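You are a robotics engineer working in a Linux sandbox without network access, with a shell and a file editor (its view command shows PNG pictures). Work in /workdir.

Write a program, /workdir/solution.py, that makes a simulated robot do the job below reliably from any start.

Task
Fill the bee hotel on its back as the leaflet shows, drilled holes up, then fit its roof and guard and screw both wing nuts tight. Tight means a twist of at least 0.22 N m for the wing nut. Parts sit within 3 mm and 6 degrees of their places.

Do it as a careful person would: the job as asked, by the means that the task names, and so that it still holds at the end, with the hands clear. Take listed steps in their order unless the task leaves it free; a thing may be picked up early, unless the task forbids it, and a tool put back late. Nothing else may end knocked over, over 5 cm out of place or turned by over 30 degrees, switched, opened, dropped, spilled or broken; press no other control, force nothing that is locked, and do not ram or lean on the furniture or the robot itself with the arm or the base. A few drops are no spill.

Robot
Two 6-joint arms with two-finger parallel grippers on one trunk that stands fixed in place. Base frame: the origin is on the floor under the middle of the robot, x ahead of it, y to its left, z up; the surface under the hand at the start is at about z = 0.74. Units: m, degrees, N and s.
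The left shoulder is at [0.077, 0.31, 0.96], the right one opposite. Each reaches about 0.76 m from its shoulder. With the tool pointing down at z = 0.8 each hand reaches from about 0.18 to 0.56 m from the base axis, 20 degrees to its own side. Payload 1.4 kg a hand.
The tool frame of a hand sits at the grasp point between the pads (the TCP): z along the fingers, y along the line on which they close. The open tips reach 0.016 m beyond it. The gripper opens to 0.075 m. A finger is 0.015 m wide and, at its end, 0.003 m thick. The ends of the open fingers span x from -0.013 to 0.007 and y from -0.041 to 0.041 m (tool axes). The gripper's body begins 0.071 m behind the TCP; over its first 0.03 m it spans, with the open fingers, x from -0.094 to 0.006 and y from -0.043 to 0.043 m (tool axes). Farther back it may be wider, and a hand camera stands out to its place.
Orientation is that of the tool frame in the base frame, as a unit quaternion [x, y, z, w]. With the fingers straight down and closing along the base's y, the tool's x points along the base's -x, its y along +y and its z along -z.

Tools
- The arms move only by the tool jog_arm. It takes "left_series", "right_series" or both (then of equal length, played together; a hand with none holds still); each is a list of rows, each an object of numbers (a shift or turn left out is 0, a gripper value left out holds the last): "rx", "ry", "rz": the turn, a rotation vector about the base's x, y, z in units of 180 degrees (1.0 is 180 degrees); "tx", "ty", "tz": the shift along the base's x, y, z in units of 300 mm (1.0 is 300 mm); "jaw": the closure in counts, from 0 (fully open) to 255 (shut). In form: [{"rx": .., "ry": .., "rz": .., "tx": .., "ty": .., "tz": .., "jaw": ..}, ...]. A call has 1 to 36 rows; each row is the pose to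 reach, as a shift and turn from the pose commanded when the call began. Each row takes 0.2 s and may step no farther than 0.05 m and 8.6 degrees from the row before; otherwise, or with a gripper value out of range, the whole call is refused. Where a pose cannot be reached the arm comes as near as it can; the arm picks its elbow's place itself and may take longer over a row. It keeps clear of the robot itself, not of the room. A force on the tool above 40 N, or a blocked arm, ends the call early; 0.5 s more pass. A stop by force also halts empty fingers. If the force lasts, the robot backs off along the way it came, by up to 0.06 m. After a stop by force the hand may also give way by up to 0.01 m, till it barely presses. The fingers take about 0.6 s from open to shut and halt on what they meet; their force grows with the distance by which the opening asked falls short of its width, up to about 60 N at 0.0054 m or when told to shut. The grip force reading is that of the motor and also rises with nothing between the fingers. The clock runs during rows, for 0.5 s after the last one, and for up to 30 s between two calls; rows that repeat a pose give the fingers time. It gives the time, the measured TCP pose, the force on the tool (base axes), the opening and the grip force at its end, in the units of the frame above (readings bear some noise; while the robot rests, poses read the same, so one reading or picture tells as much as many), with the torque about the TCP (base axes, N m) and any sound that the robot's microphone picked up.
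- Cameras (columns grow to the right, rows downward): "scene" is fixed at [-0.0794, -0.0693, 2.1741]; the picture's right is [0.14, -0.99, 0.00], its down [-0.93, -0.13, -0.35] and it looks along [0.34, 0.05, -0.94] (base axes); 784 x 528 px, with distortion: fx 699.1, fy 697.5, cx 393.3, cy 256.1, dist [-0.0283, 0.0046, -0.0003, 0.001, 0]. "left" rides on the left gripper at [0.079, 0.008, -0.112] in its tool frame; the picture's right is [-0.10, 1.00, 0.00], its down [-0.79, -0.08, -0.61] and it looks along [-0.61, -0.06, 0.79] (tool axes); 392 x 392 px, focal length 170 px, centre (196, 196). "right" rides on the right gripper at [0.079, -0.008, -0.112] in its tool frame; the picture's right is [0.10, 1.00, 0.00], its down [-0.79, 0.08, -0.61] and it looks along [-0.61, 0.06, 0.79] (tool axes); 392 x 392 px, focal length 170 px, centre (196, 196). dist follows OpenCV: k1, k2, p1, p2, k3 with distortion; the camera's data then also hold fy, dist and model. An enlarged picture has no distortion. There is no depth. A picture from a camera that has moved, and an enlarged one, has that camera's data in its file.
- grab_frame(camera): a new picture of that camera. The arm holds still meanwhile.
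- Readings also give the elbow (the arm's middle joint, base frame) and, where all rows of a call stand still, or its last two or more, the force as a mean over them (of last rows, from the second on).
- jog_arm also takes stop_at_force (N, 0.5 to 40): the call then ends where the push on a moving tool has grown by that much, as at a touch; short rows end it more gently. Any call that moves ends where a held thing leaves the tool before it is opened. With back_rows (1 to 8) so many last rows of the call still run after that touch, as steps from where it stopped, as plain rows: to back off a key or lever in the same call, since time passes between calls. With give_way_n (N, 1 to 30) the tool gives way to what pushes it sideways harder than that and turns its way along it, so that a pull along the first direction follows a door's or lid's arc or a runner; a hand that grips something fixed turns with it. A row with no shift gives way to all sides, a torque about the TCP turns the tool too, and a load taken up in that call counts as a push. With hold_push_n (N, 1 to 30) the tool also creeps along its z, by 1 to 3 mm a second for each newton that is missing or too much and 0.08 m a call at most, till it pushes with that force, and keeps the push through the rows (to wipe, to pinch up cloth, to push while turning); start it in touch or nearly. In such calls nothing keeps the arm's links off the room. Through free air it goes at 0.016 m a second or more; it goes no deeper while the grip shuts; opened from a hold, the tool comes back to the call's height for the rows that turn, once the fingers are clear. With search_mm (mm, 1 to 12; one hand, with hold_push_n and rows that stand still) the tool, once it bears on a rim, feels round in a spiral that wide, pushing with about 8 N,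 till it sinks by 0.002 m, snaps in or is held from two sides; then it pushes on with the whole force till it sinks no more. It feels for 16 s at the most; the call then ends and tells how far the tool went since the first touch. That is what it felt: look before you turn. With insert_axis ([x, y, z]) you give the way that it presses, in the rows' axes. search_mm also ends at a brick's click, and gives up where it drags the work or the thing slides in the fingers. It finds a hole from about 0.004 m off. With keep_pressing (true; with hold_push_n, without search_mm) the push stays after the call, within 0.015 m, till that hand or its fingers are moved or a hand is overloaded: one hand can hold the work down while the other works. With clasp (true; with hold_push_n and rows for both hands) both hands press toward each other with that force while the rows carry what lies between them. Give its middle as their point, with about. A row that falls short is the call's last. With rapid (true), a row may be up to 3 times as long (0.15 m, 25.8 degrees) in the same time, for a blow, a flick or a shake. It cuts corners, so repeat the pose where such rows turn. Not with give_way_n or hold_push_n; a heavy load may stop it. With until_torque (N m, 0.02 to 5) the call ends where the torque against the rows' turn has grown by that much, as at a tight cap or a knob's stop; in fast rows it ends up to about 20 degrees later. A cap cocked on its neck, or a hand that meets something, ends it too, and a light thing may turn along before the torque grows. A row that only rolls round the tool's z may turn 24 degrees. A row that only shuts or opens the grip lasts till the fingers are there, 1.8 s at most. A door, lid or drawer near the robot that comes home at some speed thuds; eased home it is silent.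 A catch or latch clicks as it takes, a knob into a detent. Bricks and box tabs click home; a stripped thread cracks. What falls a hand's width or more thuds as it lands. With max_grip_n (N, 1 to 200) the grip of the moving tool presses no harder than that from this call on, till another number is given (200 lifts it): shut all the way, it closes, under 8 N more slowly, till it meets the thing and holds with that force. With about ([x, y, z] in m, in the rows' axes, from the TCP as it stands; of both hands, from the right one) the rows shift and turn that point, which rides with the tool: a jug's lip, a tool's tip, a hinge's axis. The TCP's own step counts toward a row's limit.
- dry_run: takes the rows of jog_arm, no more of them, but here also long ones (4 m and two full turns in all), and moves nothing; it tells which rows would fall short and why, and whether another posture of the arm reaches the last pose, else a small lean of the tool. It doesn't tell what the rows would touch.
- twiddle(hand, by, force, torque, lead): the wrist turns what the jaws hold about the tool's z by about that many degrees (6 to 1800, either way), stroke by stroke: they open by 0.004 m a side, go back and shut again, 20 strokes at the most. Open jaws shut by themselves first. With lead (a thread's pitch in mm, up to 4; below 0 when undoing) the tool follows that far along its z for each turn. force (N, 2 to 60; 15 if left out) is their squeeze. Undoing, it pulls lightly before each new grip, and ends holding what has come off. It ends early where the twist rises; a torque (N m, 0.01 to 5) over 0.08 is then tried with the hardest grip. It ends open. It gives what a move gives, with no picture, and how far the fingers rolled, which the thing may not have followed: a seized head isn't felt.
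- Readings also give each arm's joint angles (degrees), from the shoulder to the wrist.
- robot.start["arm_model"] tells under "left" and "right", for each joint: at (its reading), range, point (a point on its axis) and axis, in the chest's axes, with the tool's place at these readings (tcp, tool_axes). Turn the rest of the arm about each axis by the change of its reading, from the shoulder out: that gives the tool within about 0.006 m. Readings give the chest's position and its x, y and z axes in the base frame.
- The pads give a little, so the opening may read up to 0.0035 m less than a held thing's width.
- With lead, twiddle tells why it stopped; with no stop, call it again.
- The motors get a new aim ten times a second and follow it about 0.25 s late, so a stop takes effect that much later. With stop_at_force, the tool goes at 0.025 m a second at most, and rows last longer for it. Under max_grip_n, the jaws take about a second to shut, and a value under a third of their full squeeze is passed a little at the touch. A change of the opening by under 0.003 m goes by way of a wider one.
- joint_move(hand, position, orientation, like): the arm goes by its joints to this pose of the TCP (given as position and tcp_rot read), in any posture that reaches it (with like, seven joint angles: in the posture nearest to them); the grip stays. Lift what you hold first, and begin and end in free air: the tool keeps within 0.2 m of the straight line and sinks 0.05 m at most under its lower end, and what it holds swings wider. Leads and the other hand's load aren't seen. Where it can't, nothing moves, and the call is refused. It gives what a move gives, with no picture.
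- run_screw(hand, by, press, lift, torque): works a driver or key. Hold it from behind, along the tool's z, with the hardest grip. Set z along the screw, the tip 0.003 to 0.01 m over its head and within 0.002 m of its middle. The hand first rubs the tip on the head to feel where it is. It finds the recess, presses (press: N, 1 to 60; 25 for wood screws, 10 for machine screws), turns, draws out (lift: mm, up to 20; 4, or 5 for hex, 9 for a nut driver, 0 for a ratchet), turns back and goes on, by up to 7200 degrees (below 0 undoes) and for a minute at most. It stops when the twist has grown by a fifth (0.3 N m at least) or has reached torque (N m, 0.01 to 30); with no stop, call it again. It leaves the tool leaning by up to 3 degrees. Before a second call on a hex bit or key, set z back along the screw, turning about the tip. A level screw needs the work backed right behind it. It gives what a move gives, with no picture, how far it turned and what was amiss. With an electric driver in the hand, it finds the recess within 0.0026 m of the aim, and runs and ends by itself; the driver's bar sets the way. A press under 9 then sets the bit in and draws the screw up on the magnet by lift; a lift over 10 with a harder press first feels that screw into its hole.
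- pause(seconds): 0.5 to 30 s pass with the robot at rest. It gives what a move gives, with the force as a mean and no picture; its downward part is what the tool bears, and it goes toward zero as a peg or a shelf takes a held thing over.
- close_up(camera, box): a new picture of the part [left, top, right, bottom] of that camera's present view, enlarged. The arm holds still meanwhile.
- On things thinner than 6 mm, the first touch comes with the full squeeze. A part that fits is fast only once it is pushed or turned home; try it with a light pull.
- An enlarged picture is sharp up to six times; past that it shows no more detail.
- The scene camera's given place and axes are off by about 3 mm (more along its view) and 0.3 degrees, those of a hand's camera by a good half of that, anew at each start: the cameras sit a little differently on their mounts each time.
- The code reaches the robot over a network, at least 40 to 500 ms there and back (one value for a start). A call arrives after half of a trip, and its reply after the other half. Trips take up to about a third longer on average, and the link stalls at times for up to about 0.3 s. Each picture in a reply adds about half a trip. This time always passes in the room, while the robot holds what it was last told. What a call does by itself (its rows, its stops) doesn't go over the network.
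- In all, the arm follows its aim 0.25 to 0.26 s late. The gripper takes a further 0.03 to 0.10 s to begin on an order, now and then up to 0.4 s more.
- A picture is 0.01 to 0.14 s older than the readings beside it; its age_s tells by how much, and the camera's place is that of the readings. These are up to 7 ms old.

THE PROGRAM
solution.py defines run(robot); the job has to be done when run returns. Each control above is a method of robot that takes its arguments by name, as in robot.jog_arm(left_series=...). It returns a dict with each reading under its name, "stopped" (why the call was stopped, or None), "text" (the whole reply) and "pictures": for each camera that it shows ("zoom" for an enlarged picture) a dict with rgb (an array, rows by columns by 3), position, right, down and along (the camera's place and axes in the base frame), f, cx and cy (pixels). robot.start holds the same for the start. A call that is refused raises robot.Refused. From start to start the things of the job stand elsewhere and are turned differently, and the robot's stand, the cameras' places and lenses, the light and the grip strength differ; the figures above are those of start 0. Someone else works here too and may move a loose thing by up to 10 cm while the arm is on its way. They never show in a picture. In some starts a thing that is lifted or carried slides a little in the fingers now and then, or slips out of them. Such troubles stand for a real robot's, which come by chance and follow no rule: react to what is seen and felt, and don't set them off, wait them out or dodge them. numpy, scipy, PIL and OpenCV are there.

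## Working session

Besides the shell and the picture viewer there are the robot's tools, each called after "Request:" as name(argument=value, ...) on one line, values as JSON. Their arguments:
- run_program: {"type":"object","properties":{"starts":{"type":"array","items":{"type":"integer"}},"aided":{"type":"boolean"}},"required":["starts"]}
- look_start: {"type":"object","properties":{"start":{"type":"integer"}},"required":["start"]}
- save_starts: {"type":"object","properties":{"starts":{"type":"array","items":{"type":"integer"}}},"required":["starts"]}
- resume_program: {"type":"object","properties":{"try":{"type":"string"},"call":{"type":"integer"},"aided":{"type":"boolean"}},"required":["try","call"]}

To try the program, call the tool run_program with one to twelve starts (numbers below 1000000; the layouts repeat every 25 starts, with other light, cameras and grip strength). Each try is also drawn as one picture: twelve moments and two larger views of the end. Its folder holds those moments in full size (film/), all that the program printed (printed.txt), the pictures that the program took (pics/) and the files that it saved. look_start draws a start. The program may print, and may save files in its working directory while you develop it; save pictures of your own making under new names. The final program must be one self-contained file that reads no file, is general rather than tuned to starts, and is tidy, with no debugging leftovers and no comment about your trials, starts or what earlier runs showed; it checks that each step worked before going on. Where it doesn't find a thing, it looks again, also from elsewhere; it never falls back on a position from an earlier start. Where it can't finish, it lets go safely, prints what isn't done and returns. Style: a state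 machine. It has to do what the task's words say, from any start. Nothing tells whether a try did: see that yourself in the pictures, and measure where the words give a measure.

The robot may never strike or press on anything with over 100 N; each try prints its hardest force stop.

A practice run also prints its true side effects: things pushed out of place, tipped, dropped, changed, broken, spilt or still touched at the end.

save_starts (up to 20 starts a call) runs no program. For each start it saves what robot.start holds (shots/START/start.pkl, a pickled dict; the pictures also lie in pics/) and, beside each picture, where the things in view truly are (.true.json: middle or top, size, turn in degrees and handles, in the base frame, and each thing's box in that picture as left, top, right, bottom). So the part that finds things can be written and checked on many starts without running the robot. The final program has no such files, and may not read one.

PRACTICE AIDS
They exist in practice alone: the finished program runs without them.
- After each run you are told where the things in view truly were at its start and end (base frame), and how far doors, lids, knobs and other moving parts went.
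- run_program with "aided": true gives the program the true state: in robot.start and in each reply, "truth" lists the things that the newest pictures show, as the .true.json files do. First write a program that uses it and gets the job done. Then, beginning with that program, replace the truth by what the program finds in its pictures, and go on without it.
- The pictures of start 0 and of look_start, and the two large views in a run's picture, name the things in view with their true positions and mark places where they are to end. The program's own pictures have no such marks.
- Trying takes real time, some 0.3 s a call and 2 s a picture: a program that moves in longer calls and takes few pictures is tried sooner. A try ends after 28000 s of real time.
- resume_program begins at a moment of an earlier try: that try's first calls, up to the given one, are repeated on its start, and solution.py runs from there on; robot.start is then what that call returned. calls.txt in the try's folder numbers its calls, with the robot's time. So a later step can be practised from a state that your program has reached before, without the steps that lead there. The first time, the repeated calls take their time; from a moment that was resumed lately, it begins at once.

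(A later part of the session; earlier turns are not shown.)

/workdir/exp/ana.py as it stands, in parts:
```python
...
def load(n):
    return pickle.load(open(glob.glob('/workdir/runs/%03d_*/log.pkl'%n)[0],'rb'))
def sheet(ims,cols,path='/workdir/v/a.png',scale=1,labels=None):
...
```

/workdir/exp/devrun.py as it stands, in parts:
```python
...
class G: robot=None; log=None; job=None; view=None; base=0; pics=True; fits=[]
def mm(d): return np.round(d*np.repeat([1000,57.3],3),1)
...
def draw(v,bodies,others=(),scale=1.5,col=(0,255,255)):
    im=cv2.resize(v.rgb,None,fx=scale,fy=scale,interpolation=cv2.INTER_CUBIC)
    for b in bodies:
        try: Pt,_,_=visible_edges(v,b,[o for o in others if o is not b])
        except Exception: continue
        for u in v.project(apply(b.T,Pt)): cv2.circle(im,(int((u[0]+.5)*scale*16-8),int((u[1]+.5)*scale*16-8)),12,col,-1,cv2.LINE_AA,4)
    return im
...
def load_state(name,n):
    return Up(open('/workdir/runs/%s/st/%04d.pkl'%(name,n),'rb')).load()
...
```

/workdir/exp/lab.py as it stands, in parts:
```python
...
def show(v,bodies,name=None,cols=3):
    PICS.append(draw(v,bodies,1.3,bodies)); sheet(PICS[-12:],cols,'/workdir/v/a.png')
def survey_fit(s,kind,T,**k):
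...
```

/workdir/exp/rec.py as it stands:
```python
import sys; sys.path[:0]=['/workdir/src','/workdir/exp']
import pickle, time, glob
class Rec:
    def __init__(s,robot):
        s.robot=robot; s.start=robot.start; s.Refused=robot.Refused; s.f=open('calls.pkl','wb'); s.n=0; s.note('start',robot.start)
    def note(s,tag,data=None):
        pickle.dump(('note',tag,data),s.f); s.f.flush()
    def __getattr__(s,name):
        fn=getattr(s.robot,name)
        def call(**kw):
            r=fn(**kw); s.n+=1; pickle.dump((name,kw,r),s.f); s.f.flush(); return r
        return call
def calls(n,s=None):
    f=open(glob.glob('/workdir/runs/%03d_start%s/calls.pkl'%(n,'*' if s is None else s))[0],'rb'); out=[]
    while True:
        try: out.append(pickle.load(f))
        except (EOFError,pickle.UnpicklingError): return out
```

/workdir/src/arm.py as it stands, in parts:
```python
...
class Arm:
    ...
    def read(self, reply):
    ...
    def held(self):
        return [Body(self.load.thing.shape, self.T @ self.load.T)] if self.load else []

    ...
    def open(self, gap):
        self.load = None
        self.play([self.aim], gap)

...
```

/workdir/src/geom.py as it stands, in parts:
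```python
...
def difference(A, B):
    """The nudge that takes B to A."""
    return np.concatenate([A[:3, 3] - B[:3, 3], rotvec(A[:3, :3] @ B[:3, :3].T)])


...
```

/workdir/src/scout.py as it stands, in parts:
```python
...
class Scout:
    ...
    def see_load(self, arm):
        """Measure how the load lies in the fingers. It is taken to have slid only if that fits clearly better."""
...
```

Request:
run_program(starts=[7,26])

```text
start 7: the program ran to its end; ended at 347 s after 187 calls; force stops 0; side effects: hotel long is still touched; picture: runs/026_start7/film.png
truly, at the start (base frame, m): hotel case middle [0.367, -0.019, 0.787], turned -91.0 degrees; long divider middle [0.555, 0.29, 0.777], turned -90.0 degrees; short divider middle [0.5, 0.29, 0.777], turned -90.0 degrees; bamboo cane middle [0.352, 0.181, 0.777], turned 74.0 degrees; bamboo cane middle [0.451, 0.29, 0.777], turned 155.0 degrees; bamboo cane middle [0.468, 0.429, 0.748], turned -179.0 degrees; bamboo cane middle [0.582, 0.203, 0.777], turned 94.0 degrees; bamboo cane middle [0.372, 0.439, 0.769], turned -159.0 degrees; bamboo cane middle [0.553, -0.107, 0.769], turned -127.0 degrees; nesting tube middle [0.371, 0.482, 0.769], turned -19.0 degrees; nesting tube middle [0.25, 0.018, 0.769], turned 111.0 degrees; nesting tube middle [0.566, 0.041, 0.751], turned -5.0 degrees; nesting tube middle [0.679, 0.282, 0.769], turned -114.0 degrees; drilled block middle [0.649, 0.389, 0.769], turned -161.0 degrees; drilled block middle [0.463, 0.122, 0.777], turned 85.0 degrees; birch log middle [0.411, 0.372, 0.777], turned -158.0 degrees
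truly, at the end (base frame, m): hotel case middle [0.367, -0.019, 0.787], turned -91.0 degrees; long divider middle [0.364, -0.014, 0.881], turned -92.0 degrees; short divider middle [0.5, 0.29, 0.777], turned -90.0 degrees; bamboo cane middle [0.352, 0.181, 0.777], turned 74.0 degrees; bamboo cane middle [0.451, 0.29, 0.777], turned 155.0 degrees; bamboo cane middle [0.468, 0.429, 0.748], turned -179.0 degrees; bamboo cane middle [0.582, 0.203, 0.777], turned 94.0 degrees; bamboo cane middle [0.372, 0.439, 0.769], turned -159.0 degrees; bamboo cane middle [0.553, -0.107, 0.769], turned -127.0 degrees; nesting tube middle [0.371, 0.482, 0.769], turned -19.0 degrees; nesting tube middle [0.25, 0.018, 0.769], turned 111.0 degrees; nesting tube middle [0.566, 0.041, 0.751], turned -5.0 degrees; nesting tube middle [0.679, 0.282, 0.769], turned -114.0 degrees; drilled block middle [0.649, 0.389, 0.769], turned -161.0 degrees; drilled block middle [0.463, 0.122, 0.777], turned 85.0 degrees; birch log middle [0.411, 0.372, 0.777], turned -158.0 degrees
carry: the long divider did not go in
carry: the long divider did not go in
carry: the long divider did not go in
stopped

start 26: the program ran to its end; ended at 515 s after 307 calls; force stops 0; side effects: none; picture: runs/026_start26/film.png
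truly, at the start (base frame, m): hotel case middle [0.461, 0.04, 0.787], turned -141.0 degrees; long divider middle [0.555, 0.39, 0.777], turned -90.0 degrees; short divider middle [0.5, 0.39, 0.777], turned -90.0 degrees; bamboo cane middle [0.231, 0.398, 0.769], turned 175.0 degrees; bamboo cane middle [0.376, 0.414, 0.777], turned -21.0 degrees; bamboo cane middle [0.354, 0.368, 0.777], turned 38.0 degrees; bamboo cane middle [0.25, 0.074, 0.769], turned -101.0 degrees; bamboo cane middle [0.416, 0.325, 0.777], turned -105.0 degrees; bamboo cane middle [0.235, 0.351, 0.769], turned -79.0 degrees; nesting tube middle [0.439, 0.236, 0.777], turned 110.0 degrees; nesting tube middle [0.505, 0.521, 0.769], turned 32.0 degrees; nesting tube middle [0.432, 0.441, 0.777], turned -156.0 degrees; nesting tube middle [0.69, 0.409, 0.769], turned 117.0 degrees; drilled block middle [0.549, 0.251, 0.777], turned 144.0 degrees; drilled block middle [0.371, 0.498, 0.776], turned -34.0 degrees; birch log middle [0.67, 0.324, 0.769], turned 106.0 degrees
truly, at the end (base frame, m): hotel case middle [0.374, 0.05, 0.787], turned -121.0 degrees; long divider middle [0.371, 0.052, 0.781], turned 59.0 degrees; short divider middle [0.371, 0.052, 0.781], turned 149.0 degrees; bamboo cane middle [0.231, 0.398, 0.769], turned 175.0 degrees; bamboo cane middle [0.362, 0.074, 0.781], turned -53.0 degrees; bamboo cane middle [0.374, 0.092, 0.781], turned 22.0 degrees; bamboo cane middle [0.25, 0.074, 0.769], turned -101.0 degrees; bamboo cane middle [0.416, 0.325, 0.777], turned -105.0 degrees; bamboo cane middle [0.235, 0.351, 0.769], turned -79.0 degrees; nesting tube middle [0.439, 0.236, 0.777], turned 110.0 degrees; nesting tube middle [0.505, 0.521, 0.769], turned 32.0 degrees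; nesting tube middle [0.432, 0.441, 0.777], turned -156.0 degrees; nesting tube middle [0.69, 0.409, 0.769], turned 117.0 degrees; drilled block middle [0.549, 0.251, 0.777], turned 144.0 degrees; drilled block middle [0.371, 0.498, 0.776], turned -34.0 degrees; birch log middle [0.67, 0.324, 0.769], turned 106.0 degrees
carry: the long divider did not go in
carry: the short divider did not go in
stopped
```

```bash
cd /workdir; cat runs/026_start26/log.txt | cut -c1-420; echo; cat runs/026_start7/log.txt | cut -c1-420
```

```text
CALIBRATE 0 t0 cpu1 #0
    calib [0.6 0.5 0.4 0.6 0.5 0.5 0.8 0.9 0.5 1.  0.6 1.6] ('left', array([-0. ,  0.1,  0. ,  1.1,  1.4,  2.8]), array([ 4.3,  0.1, -0.4])) ('right', array([-0.3,  0.3,  0.4, -0.5, -0.2, -2.7]), array([0.2, 1.1, 2.5]))
SURVEY 31 t79 cpu15 #0
    again 112 q0.91 60 [-0.3 -0.1 -0.8  0.1  0.  -0. ]
    found tray(0.421 0.341 t0 q0.60), leaflet(0.743 0.024 t0 q0.93), board(0.421 -0.250 t1 q0.57), guard(0.343 -0.246 t3 q0.90), roof(0.593 -0.325 t5 q0.91), tube(0.691 0.413 t0 q1.01), tube(0.505 0.524 t0 q0.98), tube(0.432 0.443 t0 q0.96), cane(0.353 0.370 t0 q0.95), cane(0.416 0.327 t0 q0.95), cane(0.375 0.416 t0 q0.94), block(0.549 0.253 t0 q0.92), divider(0.555 0.392 t0 q0.91), block(0.369 0.501 t17 q0.91), log(
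CHOOSE 112 t161 cpu55 #0
    plan l case (0.461 0.041 0.787) yaw -140 tilt 0 r0.48 lean 0 skew 0 gap 38 -> spot (0.37 0.06) yaw -120 tilt 0 lean 0 cost 7.2 0.2s
INSPECT 112 t161 cpu55 #0
    again 118 q0.92 3 [ 0.7  0.3  0.5 -0.1 -0.   0. ]
    plan l case (0.462 0.042 0.788) yaw -140 tilt 0 r0.48 lean 0 skew 0 gap 38 -> spot (0.37 0.06) yaw -120 tilt 0 lean 0 cost 7.2 0.2s
PICK 118 t203 cpu56 #0
    glance 121 q0.93 [-0.1 -0.9  0.8 -0.2 -0.1 -0.1]
    grasp 125 [ 0.3 -0.5  0.6  0.1 -0.1  0.1] gap 15.6 of 15.9 sag [-0.  -0.1 -0.   0.1 -0.  -0.1]
CARRY 125 t216 cpu56 #0
     load q0.91 [ 0.7 -1.   0.3  0.1  0.1  0. ]  
CHOOSE 132 t230 cpu56 #0
    plan l long divider (0.555 0.392 0.777) yaw 90 tilt 0 r0.50 lean 0 skew 0 gap 30 -> place lean 0 cost 1.1 0.2s
INSPECT 132 t230 cpu57 #0
    again 136 q0.92 2 [-0.4  1.3  0.4  0.1  0.2  0.1]
    plan l long divider (0.554 0.394 0.777) yaw 90 tilt 0 r0.50 lean 0 skew 0 gap 30 -> place lean 0 cost 1.1 0.0s
PICK 136 t238 cpu57 #0
    glance 139 q0.79 [ 0.5 -0.7  0.2 -0.2 -0.5 -0.1]
    grasp 142 [-0.8 -0.4 -1.9  0.1  0.2  0.1] gap 7.5 of 7.8 sag [-0.1  0.1  0.1 -0.1 -0.  -0.1]
CARRY 142 t250 cpu57 #0
    hotel 144 q0.85 [ 1.1 -1.3  1.1 -0.3 -0.1 -0.5] load q0.83 [ 8.  -1.1 -2.1  0.4  6.3  0.3] SLID foot [ -4.9  -3.  108.8]
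CARRY 145 t254 cpu57 #0
    hotel 147 q0.87 [-0.7 -0.  -0.   0.1  0.2 -0. ] load q0.83 [-0.1 -0.1  0.3 -0.  -0.1  0.2]  foot [ -0.6   0.3 108.2]
    hotel 150 q0.88 [-0.2  0.2 -0.3  0.1 -0.  -0. ] load q0.84 [-0.1 -0.1  0.2 -0.  -0.1  0.1]  foot [-0.   1.7 88.2]
    hotel 153 q0.87 [ 0.1  0.  -0.3  0.   0.   0. ] load q0.84 [-0.1 -0.1  0.2 -0.  -0.1  0.1]  foot [-0.   1.5 89.4]
    hotel 156 q0.86 [ 0.4  1.   0.5  0.1 -0.1  0.1] load q0.84 [-0.1 -0.1  0.2 -0.  -0.1  0.1]  foot [ 1.2  1.  89. ]
    hotel 159 q0.86 [-0.3 -0.8 -0.1 -0.1 -0.  -0.1] load q0.84 [-0.1 -0.1  0.2  0.  -0.   0.1]  foot [-0.4  0.8 88. ]
    lower 166 goal 0 STUCK (-0.7 0.4 75) (-0.6 0.9 73) w(0.5 1.2 73) w(0.1 4.4 71) (-0.8 -0.1 88)
  SETBACK 166 Setback the long divider did not go in
RECOVER 166 t291 cpu59 #0
CARRY 167 t292 cpu59 #0
    hotel 169 q0.90 [ 1.3 -0.2 -0.5  0.2 -0.1  0.1] load q0.80 [-8.1 -0.4  2.3 -0.4 -7.4 -0.2] SLID foot [ -7.7  -3.3 108.7]
CARRY 170 t299 cpu59 #0
    hotel 172 q0.91 [-0.7 -0.3 -0.1  0.   0.   0. ] load q0.85 [-0.2  0.1  0.  -0.1 -0.  -0. ]  foot [ -1.3   0.1 108.2]
    hotel 175 q0.91 [-0.1  0.2  0.5  0.   0.  -0. ] load q0.86 [-0.3  0.1  0.1 -0.1 -0.2 -0.1]  foot [ 0.7 -0.5 88.8]
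    hotel 178 q0.91 [-0.2 -0.5 -0.2 -0.   0.  -0.1] load q0.85 [-0.2  0.2  0.1 -0.2 -0.1 -0.1]  foot [ 0.2 -0.3 89.7]
    lower 185 goal -0 ok (0.2 -0.1 72) (0.3 -0.0 58) (0.4 -0.0 42) (0.4 -0.0 26) (0.4 -0.3 11) (0.4 -0.2 -1)
VERIFY 188 t325 cpu60 #0
    hotel 190 q0.91 [-0.9  0.1  0.1 -0.1  0.  -0. ]
    part 191 q0.94 [ 0.4 -0.6 -0.4 -0.4 -0.5  0.1]
CHOOSE 191 t326 cpu60 #1
    plan l short divider (0.499 0.392 0.777) yaw 90 tilt 0 r0.45 lean 0 skew 0 gap 30 -> place lean 0 cost 0.6 0.0s
INSPECT 191 t326 cpu60 #1
    again 195 q0.88 2 [-0.2  1.4  0.1  0.   0.2  0. ]
    plan l short divider (0.499 0.394 0.777) yaw 90 tilt 0 r0.45 lean 0 skew 0 gap 30 -> place lean 0 cost 0.6 0.0s
PICK 195 t337 cpu60 #1
    glance 198 q0.90 [0.4 0.6 0.1 0.5 0.2 0.2]
    grasp 201 [ 0.   0.5  2.  -0.3 -0.1  0.2] gap 7.2 of 7.8 sag [-0.  -0.  -0.1 -0.1 -0.  -0. ]
CARRY 201 t348 cpu60 #1
    hotel 203 q0.83 [-0.2  0.1  0.1 -0.1  0.2 -0. ] load q0.85 [ 2.1 -0.8 -3.6  0.   2.3  0.1] SLID foot [ 3.2 -3.3 97.2]
    hotel 206 q0.81 [-0.6 -0.2  0.3  0.  -0.1 -0.1] load q0.83 [-0.  -0.1 -0.1  0.  -0.   0. ]  foot [ 0.6  1.1 71.4]
    hotel 209 q0.82 [-0.   0.2  0.  -0.  -0.  -0. ] load q0.86 [ 0.9 -0.  -0.7  0.   0.4  0.1]  foot [-0.5 -0.4 71.3]
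    hotel 212 q0.81 [-0.2 -0.6 -0.1  0.1  0.  -0.1] load q0.86 [-0.2 -0.1 -0.   0.1  0.   0. ]  foot [-1.1  2.4 71.2]
    hotel 215 q0.85 [ 1.1  1.  -0.  -0.1 -0.   0.2] load q0.85 [-0.  -0.1 -0.2  0.1  0.1  0. ]  foot [ 0.9 -0.4 69.6]
    lower 225 goal 0 STUCK (0.4 -2.1 58) (0.4 -2.0 42) (0.3 -2.1 27) (0.3 -1.9 14) (0.3 -1.8 8) w(0.1 -1.1 3) w(0.5 -1.3 3) (0.6 -0.6 71)
  SETBACK 225 Setback the short divider did not go in
RECOVER 225 t394 cpu62 #1
CARRY 226 t395 cpu62 #1
    hotel 228 q0.83 [-0.6  0.2  0.   0.1  0.   0. ] load q0.84 [-0.5 -0.2 -0.4  0.1 -0.4  0. ]  foot [ 0.8  2.3 92.7]
    hotel 231 q0.83 [ 0.1  0.  -0.1 -0.   0.1  0.1] load q0.85 [ 0.5 -0.2 -0.3  0.1  0.2  0. ]  foot [ 0.4 -0.6 72.5]
    hotel 234 q0.82 [ 0.5  0.3  0.2  0.  -0.1 -0. ] load q0.86 [-0.5 -0.1 -0.5  0.1 -0.3 -0.1]  foot [ 1.3  2.4 70.6]
    hotel 237 q0.81 [-0.5 -0.8 -0.1 -0.1 -0.  -0.1] load q0.87 [ 0.  -0.2 -0.6  0.1  0.2 -0. ]  foot [-0.7 -0.3 70. ]
    hotel 240 q0.82 [-0.   0.2 -0.   0.1  0.1  0. ] load q0.86 [ 0.1 -0.2 -0.1  0.1  0.2  0. ]  foot [-0.5  0.9 71.8]
    lower 246 goal 0 ok (-0.4 -1.1 56) (-0.7 -1.1 41) (-0.8 -0.9 27) (-0.8 -1.6 10) (-0.7 -0.7 2)
VERIFY 249 t426 cpu63 #1
    hotel 251 q0.83 [-0.1  0.1  0.5 -0.1  0.  -0. ]
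    part 252 q0.94 [0.2 0.3 0.1 0.4 0.1 0. ]
CHOOSE 252 t427 cpu63 #2
    plan l bamboo cane (0.375 0.416 0.777) yaw 0 tilt 0 r0.34 lean 0 skew 0 gap 40 -> place lean 0 cost 1.4 1.4s
INSPECT 252 t427 cpu65 #2
    again 256 q1.05 2 [-0.7  0.6 -0.1  0.  -0.1 -0.3]
    plan l bamboo cane (0.374 0.416 0.777) yaw -0 tilt 0 r0.34 lean 0 skew 0 gap 40 -> place lean 0 cost 1.4 0.3s
PICK 256 t437 cpu65 #2
    glance 259 q0.85 [ 1.  -0.8 -0.7  0.2 -0.1 -0. ]
    grasp 262 [-0.8  0.5 -0.2 -0.2  0.   0.1] gap 16.5 of 18.0 sag [-0.2 -0.  -0.2  0.1  0.   0.2]
CARRY 262 t450 cpu65 #2
    hotel 264 q0.89 [ 0.5 -0.6 -0.9  0.1 -0.   0.1] load q0.92 [-0.5 -1.8 -0.1  0.5  0.4 -0. ]  foot [-0.   2.1 92.5]
    hotel 267 q0.88 [0.1 1.1 0.4 0.1 0.  0.1] load q0.92 [-0.4 -1.7 -0.1  0.4  0.4 -0. ]  foot [-1.1  1.5 70.6]
    hotel 270 q0.89 [ 0.2 -0.2 -0.1 -0.  -0.1  0. ] load q0.91 [-0.5 -1.7 -0.1  0.4  0.4 -0. ]  foot [-0.4 -0.7 70.9]
    lower 275 goal 16 ok (0.4 -0.1 57) (0.4 -0.8 43) (0.5 -0.6 28) (0.4 -0.4 14)
VERIFY 278 t473 cpu66 #2
    hotel 280 q0.89 [-0.5 -0.3  0.  -0.1  0.1 -0. ]
    part 281 q0.94 [ 0.1 -0.3 -1.3 -0.2 -0.5  0. ]
CHOOSE 281 t474 cpu66 #3
    plan l bamboo cane (0.353 0.370 0.777) yaw -0 tilt 0 r0.30 lean 0 skew 0 gap 40 -> place lean 0 cost 1.4 1.3s
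INSPECT 281 t474 cpu67 #3
    again 285 q1.02 2 [ 0.2  0.3 -0.2  0.1 -0.1 -0.2]
    plan l bamboo cane (0.353 0.370 0.777) yaw -0 tilt 0 r0.30 lean 0 skew 0 gap 40 -> place lean 0 cost 1.4 0.4s
PICK 285 t483 cpu68 #3
    glance 288 q0.83 [-0.4  0.5 -0.6  0.1 -0.  -0. ]
    grasp 291 [ 1.2 -0.1  0.4 -0.3 -0.2  0. ] gap 15.6 of 18.0 sag [ 0.1 -0.  -0.1  0.  -0.   0.1]
CARRY 291 t494 cpu68 #3
    hotel 293 q0.89 [ 0.2 -0.6 -0.4  0.  -0.  -0.1] load q0.90 [-0.6 -1.  -0.1 -0.4 -0.1 -0. ]  foot [ 1.6 -0.2 90.5]
    hotel 296 q0.88 [-1.  -0.1  0.2 -0.   0.  -0.1] load q0.92 [-0.6 -1.   0.  -0.4 -0.  -0. ]  foot [ 1.  -0.6 70.1]
    lower 301 goal 16 ok (0.3 -0.2 56) (0.1 0.8 43) (0.2 0.5 28) (-0.1 0.6 12)
VERIFY 304 t514 cpu69 #3
    hotel 306 q0.86 [ 0.3  0.4  0.4  0.1 -0.   0.1]
    part 307 q0.98 [ 1.  -0.2 -1.5 -0.1 -0.4  0. ]
CHOOSE 307 t515 cpu69 #4
END 307 t515 cpu69

CALIBRATE 0 t0 cpu1 #0
    calib [0.8 0.8 1.1 0.9 1.1 0.7 1.8 1.2 1.1 0.6 1.1 1.8] ('left', array([-0.5, -0.1,  0.1,  0.6, -0.5, -2.3]), array([ 2.4, -1.3, -1. ])) ('right', array([-0.8,  0.3,  0.1,  2.9, -1. , -2. ]), array([12.8,  1.4, -1.1]))
SURVEY 31 t83 cpu15 #0
    again 112 q0.86 60 [-0.8  0.4 -0.4  0.1  0.1  0.1]
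    found tray(0.420 0.241 t1 q0.49), leaflet(0.724 -0.048 t0 q0.93), board(0.422 -0.358 t1 q0.55), guard(0.440 -0.221 t10 q0.89), roof(0.576 -0.444 t1 q0.86), cane(0.556 -0.108 t0 q0.92), cane(0.450 0.292 t0 q0.91), tube(0.680 0.286 t0 q0.91), cane(0.353 0.182 t0 q0.90), log(0.409 0.375 t1 q0.86), tube(0.369 0.485 t0 q0.86), tube(0.251 0.019 t0 q0.86), divider(0.554 0.293 t0 q0.85), divider(0.499 0.293 t0 q0.82), bl
CHOOSE 112 t177 cpu61 #0
    plan l long divider (0.554 0.293 0.777) yaw 90 tilt 0 r0.49 lean 0 skew 0 gap 30 -> place lean 0 cost 0.8 0.2s
INSPECT 112 t177 cpu61 #0
    again 116 q0.91 2 [0.7 1.7 0.1 0.1 0.2 0.3]
    plan l long divider (0.555 0.295 0.777) yaw 90 tilt 0 r0.50 lean 0 skew 0 gap 30 -> place lean 0 cost 0.8 0.0s
PICK 116 t216 cpu62 #0
    glance 119 q0.72 [ 0.4 -1.6 -0.1 -0.4 -0.7 -0. ]
    grasp 122 [-1.6  1.2 -1.8  0.2  0.3  0.1] gap 7.4 of 7.8 sag [ 0.  -0.   0.6 -0.2  0.1 -0. ]
CARRY 122 t228 cpu62 #0
    hotel 124 q0.79 [ 1.1 -1.1  1.7 -0.3 -0.3 -0.3] load q0.84 [-0.4 -0.5  7.2 -0.7  1.3 -0. ] SLID foot [-0.3 -3.9 97.5]
    hotel 127 q0.78 [-0.2  0.1 -0.2  0.   0.1 -0. ] load q0.84 [-0.1  0.   0.4 -0.2  0.1  0.1]  foot [-1.2 -1.3 86. ]
    hotel 130 q0.79 [-0.2 -0.1 -0.1 -0.   0.1  0. ] load q0.88 [ 0.   0.   0.4 -0.3  0.2  0.1]  foot [-2.   1.2 88.4]
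    hotel 133 q0.80 [ 0.1  0.1  0.1  0.  -0.1  0. ] load q0.93 [-7.3  0.1  1.6 -0.4 -5.3 -0.2] SLID foot [ 7.8  0.8 89.3]
    hotel 136 q0.78 [ 1.   1.1  0.3  0.1 -0.   0.1] load q0.92 [ 0.2  0.1  0.1 -0.1  0.  -0. ]  foot [ 0.4 -0.2 88.8]
    lower 143 goal 0 STUCK (0.2 -0.2 72) (0.6 0.8 64) w(0.4 -0.2 65) w(-0.0 -0.3 64) (0.9 -1.5 89)
  SETBACK 143 Setback the long divider did not go in
RECOVER 143 t269 cpu63 #0
CARRY 144 t270 cpu63 #0
    hotel 146 q0.78 [-0.9 -0.8  0.1 -0.   0.  -0.1] load q0.94 [-0.   0.  -0.  -0.1  0.  -0.1]  foot [ 0.5 -0.4 98.3]
    hotel 149 q0.78 [-0.4  0.1 -0.2  0.1  0.1 -0. ] load q0.93 [ 0.1  0.   0.1 -0.1  0.2 -0. ]  foot [ 0.1 -0.1 88.4]
    hotel 152 q0.79 [ 0.1  0.  -0.  -0.  -0.  -0. ] load q0.93 [-0.   0.  -0.  -0.1  0.1 -0.1]  foot [ 0.5 -1.5 88.7]
    hotel 155 q0.79 [ 0.6  0.1 -0.2 -0.   0.   0. ] load q0.94 [ 0.   0.   0.  -0.   0.2 -0. ]  foot [ 0.1 -0.7 88.6]
    hotel 158 q0.78 [-0.7 -0.1 -0.   0.1 -0.1  0. ] load q0.91 [ 0.1  0.1  0.  -0.1  0.2 -0. ]  foot [ 0.7  2.7 91.6]
    lower 165 goal -0 STUCK (-1.9 0.2 73) (-2.0 1.2 64) w(-2.2 1.5 64) w(-3.1 2.3 64) (-1.6 -0.2 87)
  SETBACK 165 Setback the long divider did not go in
RECOVER 165 t308 cpu64 #0
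CARRY 166 t309 cpu65 #0
    hotel 168 q0.79 [ 0.   0.4  0.   0.   0.2 -0. ] load q0.92 [ 0.1  0.1  0.1 -0.1  0.2 -0.1]  foot [  1.    0.1 108.5]
    hotel 171 q0.78 [ 0.6 -0.4  0.2 -0.1 -0.1  0.1] load q0.92 [ 0.2  0.1  0.  -0.1  0.2 -0. ]  foot [-0.9 -0.7 86.3]
    hotel 174 q0.78 [-0.7 -0.4 -0.   0.  -0.1 -0.1] load q0.90 [ 0.2  0.1  0.  -0.1  0.3 -0. ]  foot [-0.6  1.2 89.3]
    hotel 177 q0.79 [ 1.4  1.1  0.2 -0.   0.1  0.2] load q0.90 [ 0.2  0.1  0.  -0.1  0.3 -0.1]  foot [-0.4 -0.5 90. ]
    hotel 180 q0.78 [-0.3 -0.1  0.1  0.  -0.1  0. ] load q0.94 [ 0.1  0.   0.  -0.1  0.2 -0. ]  foot [ 0.7  0.6 88.2]
    lower 187 goal -0 STUCK (-0.4 -0.6 73) (-0.5 -0.3 64) w(-1.2 -0.6 64) w(-0.7 -0.1 64) (1.1 -0.6 89)
  SETBACK 187 Setback the long divider did not go in
RECOVER 187 t347 cpu66 #0
END 187 t347 cpu66
```

```bash
cd /workdir; cat > exp/ov.py <<'E'
import sys,glob,cv2,numpy as np
run=sys.argv[1]; size=int(sys.argv[2]); cols=int(sys.argv[3]); ims=[]
for a in sys.argv[4:]:
    r=run
    if ':' in a: r,a=a.split(':')
    n,_,tag=a.partition('_')
    for f in sorted(glob.glob('/workdir/runs/%s/ov/%04d_%s*.jpg'%(r,int(n),tag))):
        im=cv2.imread(f); k=size/max(im.shape[:2]); im=cv2.resize(im,None,fx=k,fy=k,interpolation=cv2.INTER_AREA); cv2.putText(im,f.split('/')[-1][:-4],(3,14),0,.5,(0,255,255),1); ims.append(im)
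h=max(i.shape[0] for i in ims); w=max(i.shape[1] for i in ims); W=np.zeros((h*((len(ims)+cols-1)//cols),w*min(cols,len(ims)),3),np.uint8)
for k,i in enumerate(ims): W[k//cols*h:k//cols*h+i.shape[0],k%cols*w:k%cols*w+i.shape[1]]=i
cv2.imwrite('/workdir/v/a.png',W)
E
python exp/ov.py 026_start26 480 2 145 171 026_start7:125 026_start7:134; ls -l --time-style=+%T runs/026_start26/st | awk '{print $6,$7}' | tr '\n' ' '
```

```text
  18:49:09 0000.pkl 18:51:02 0031.pkl 18:53:12 0112.pkl 18:53:57 0118.pkl 18:54:17 0125.pkl 18:54:41 0132.pkl 18:54:53 0136.pkl 18:55:09 0142.pkl 18:55:20 0145.pkl 18:56:35 0166.pkl 18:56:36 0167.pkl 18:56:51 0170.pkl 18:57:29 0188.pkl 18:57:33 0191.pkl 18:57:45 0195.pkl 18:58:00 0201.pkl 18:59:30 0225.pkl 18:59:33 0226.pkl 19:00:39 0249.pkl 19:00:44 0252.pkl 19:00:59 0256.pkl 19:01:18 0262.pkl 19:02:04 0278.pkl 19:02:07 0281.pkl 19:02:19 0285.pkl 19:02:34 0291.pkl 19:03:06 0304.pkl 19:03:09 0307.pkl 
```

View /workdir/v/a.png

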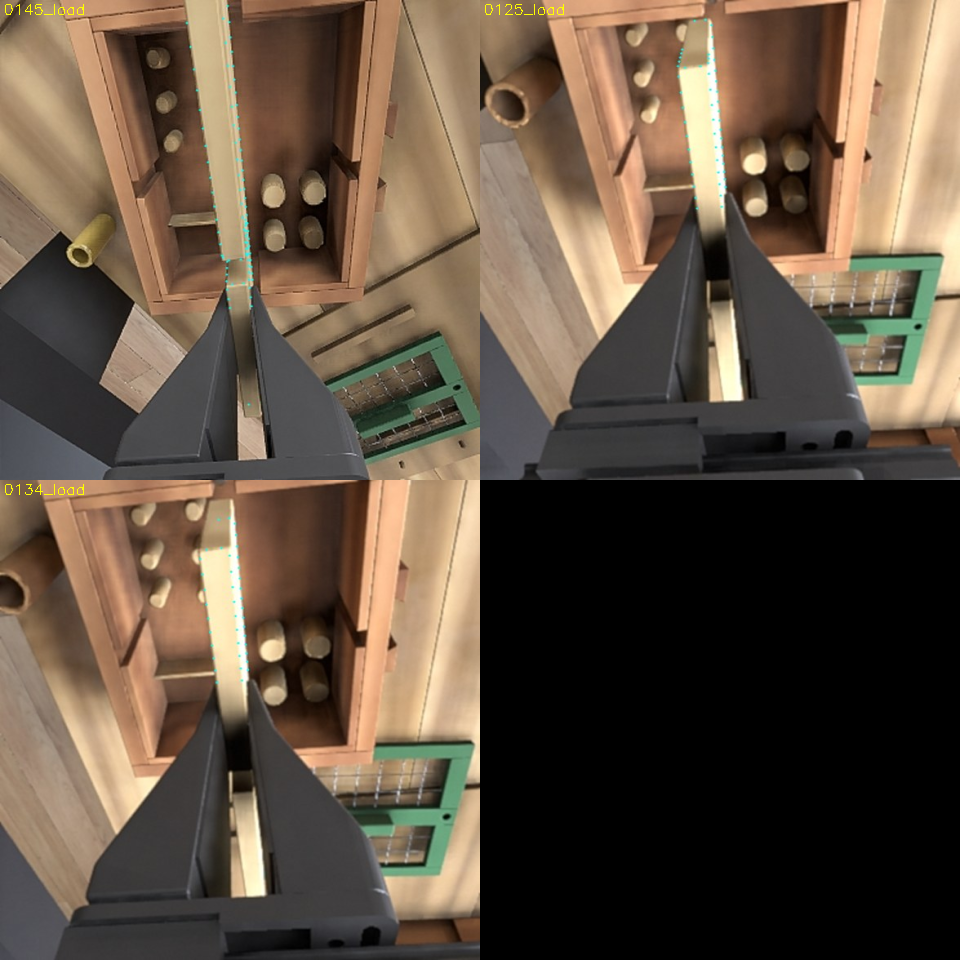

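```bash
cd /workdir; cat > exp/replay.py <<'E'
from devrun import *
import devrun
from ana import sheet
np.set_printoptions(precision=1,suppress=True,linewidth=200)
class Replay:
    class Refused(Exception): pass
    def __init__(s,name,n):
        f=open('/workdir/runs/%s/calls.pkl'%name,'rb'); s.C=[]
        while True:
            try: s.C.append(pickle.load(f))
            except Exception: break
        s.start=s.C[0][2]; s.C=[c for c in s.C if c[0]!='note']; s.base=min(int(x[:4]) for x in os.listdir('/workdir/runs/%s/st'%name)); s.n=n
    def __getattr__(s,name):
        def call(**kw):
            c=s.C[s.n-s.base]; s.n+=1
            assert c[0]==name,(name,c[0],s.n); return c[2]
        return call
def state(name,n):
    G.robot=Replay(name,n); G.job=load_state(name,n); G.log=sys.stdout; G.pics=False; return G.job
def seek(j,n):
    """bring the arms' readings to just before call n (1-based)"""
    R=G.robot
    for k in range(R.n,n-1):
        c=R.C[k-R.base]
        if 'left_position' in c[2]:
            for a in j.crew.arms:
                if c[0]!='jog_arm' or a.side+'_series' in c[1]: lg,G.log=G.log,None; a.read(c[2]); G.log=lg
    R.n=n-1
E
cat > exp/t27.py <<'E'
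from replay import *
ims=[]
for name,st,n in (('026_start26',142,145),('026_start26',201,204),('026_start7',122,125),('026_start7',122,134)):
    j=state(name,st); seek(j,n); a=j.crew.active; G.fits=[]; T0=a.load.gripped; j.scout.see_load(a)
    for f in G.fits[1::2]: print('      q%.2f'%f.quality,mm(difference(inv(a.T)@f.T,T0)))
    ims.append(draw(G.view,[G.fits[1]],scale=2.5)[:,330:650])
sheet(ims,4)
j=state('026_start7',187); a=j.crew.active; print(a.held()[0].middle*1000, j.world.one(CASE).middle*1000)
E
python exp/t27.py
```

```text
     load q0.83 [ 8.  -1.1 -2.1  0.4  6.3  0.3] SLID 
      q0.75 [ 0.7 -1.  -0.3  0.1  0.1 -0.1]
      q0.80 [ 3.  -1.  -2.7  0.3  0.9  0.1]
      q0.72 [-4.9 -1.1  0.7 -0.3 -5.2 -0.3]
      q0.83 [ 8.  -1.1 -2.1  0.4  6.3  0.3]
      q0.76 [-0.9 -1.2  1.8 -0.2 -0.7 -0.1]
      q0.83 [-8.3 -1.2  5.6 -0.8 -6.1 -0.4]
      q0.80 [ 6.7 -1.1 -0.4  0.3  6.   0.3]
      q0.83 [-0.8 -1.3  8.5 -0.6  0.5 -0.1]
      q0.59 [-7.2 -1.4 11.2  0.2 -6.8 -0.2]
      q0.73 [ 7.8 -1.3  3.4  0.2  8.3  0.4]
     load q0.85 [ 2.1 -0.8 -3.6  0.   2.3  0.1] SLID foot [ 2.8 -3.4 97.4]
      q0.76 [ 0.2 -0.8 -1.  -0.2  0.2 -0.1]
      q0.85 [ 2.1 -0.8 -3.6  0.   2.3  0.1]
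      q0.80 [-6.  -0.9  0.4 -0.6 -5.9 -0.6]
      q0.84 [ 5.5 -0.7 -5.2  0.2  6.   0.2]
      q0.77 [ 1.7 -0.9 -1.8 -0.1  2.3  0.1]
      q0.82 [-5.5 -0.9  2.6 -0.8 -5.5 -0.6]
      q0.82 [ 7.  -0.9 -2.2  0.   7.3  0.4]
      q0.80 [-0.6 -1.   5.1 -0.9 -0.1 -0.2]
      q0.61 [-6.6 -1.1 10.6  0.1 -7.1 -0.4]
      q0.78 [ 8.2 -0.9  0.8  0.1  8.3  0.2]
     load q0.84 [-0.4 -0.5  7.2 -0.7  1.3 -0. ] SLID 
      q0.74 [ 0.5 -0.3 -0.  -0.1  0.5 -0. ]
      q0.76 [ 0.9 -0.3 -0.9 -0.   0.7  0. ]
      q0.77 [-8.8 -0.2 -1.4 -0.7 -7.  -0.4]
      q0.74 [ 7.6 -0.5 -1.8  0.4  5.5  0.5]
      q0.84 [-0.4 -0.5  7.2 -0.7  1.3 -0. ]
      q0.79 [-6.7 -0.3  1.7 -0.8 -7.8 -0.4]
      q0.63 [ 6.9 -0.5  2.2  0.4  5.7  0.5]
      q0.83 [ 0.4 -0.5  9.4 -0.9 -0.7 -0.2]
      q0.82 [-7.3 -0.3  5.1 -0.9 -7.6 -0.4]
      q0.81 [ 2.1 -0.6 13.1 -0.9  4.3  0.1]
     load q0.85 [-0.9 -0.5  9.2 -0.9 -0.4 -0.1] SLID 
      q0.73 [ 0.5 -0.4 -0.  -0.1  0.6  0. ]
      q0.75 [ 0.9 -0.4 -0.7  0.   0.9  0. ]
      q0.76 [-8.4 -0.2 -1.1 -0.7 -6.5 -0.4]
      q0.77 [ 8.  -0.5 -1.7  0.5  5.9  0.5]
      q0.82 [-0.3 -0.4  7.1 -0.7  1.4 -0.1]
      q0.80 [-5.5 -0.3  2.3 -0.8 -6.6 -0.3]
      q0.65 [ 7.7 -0.5  2.6  0.4  6.4  0.5]
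      q0.85 [-0.9 -0.5  9.2 -0.9 -0.4 -0.1]
      q0.85 [-5.6 -0.3  5.4 -0.9 -7.  -0.4]
      q0.74 [ 5.  -0.6 12.7 -0.8  6.2  0.1]
[363.4 -19.2 872.9] [369.  -18.4 789.4]
```

```bash
cd /workdir; wc -l src/*.py exp/devrun.py; cat solution.py
```

```text
   238 src/arm.py
    56 src/calib.py
    77 src/cam.py
   196 src/find.py
   115 src/fit.py
   140 src/geom.py
   185 src/handle.py
   201 src/job.py
    62 src/kin.py
   117 src/kinds.py
    79 src/plan.py
   245 src/planner.py
   243 src/scout.py
   131 src/shape.py
   186 src/things.py
   158 src/world.py
   148 exp/devrun.py
  2577 total
import sys; sys.path[:0]=['/workdir/exp']
from devrun import *
def run(robot): main(robot,stop=lambda j:j.tries['setbacks']>2 or len(j.places)<len(PLACES)-3)
```

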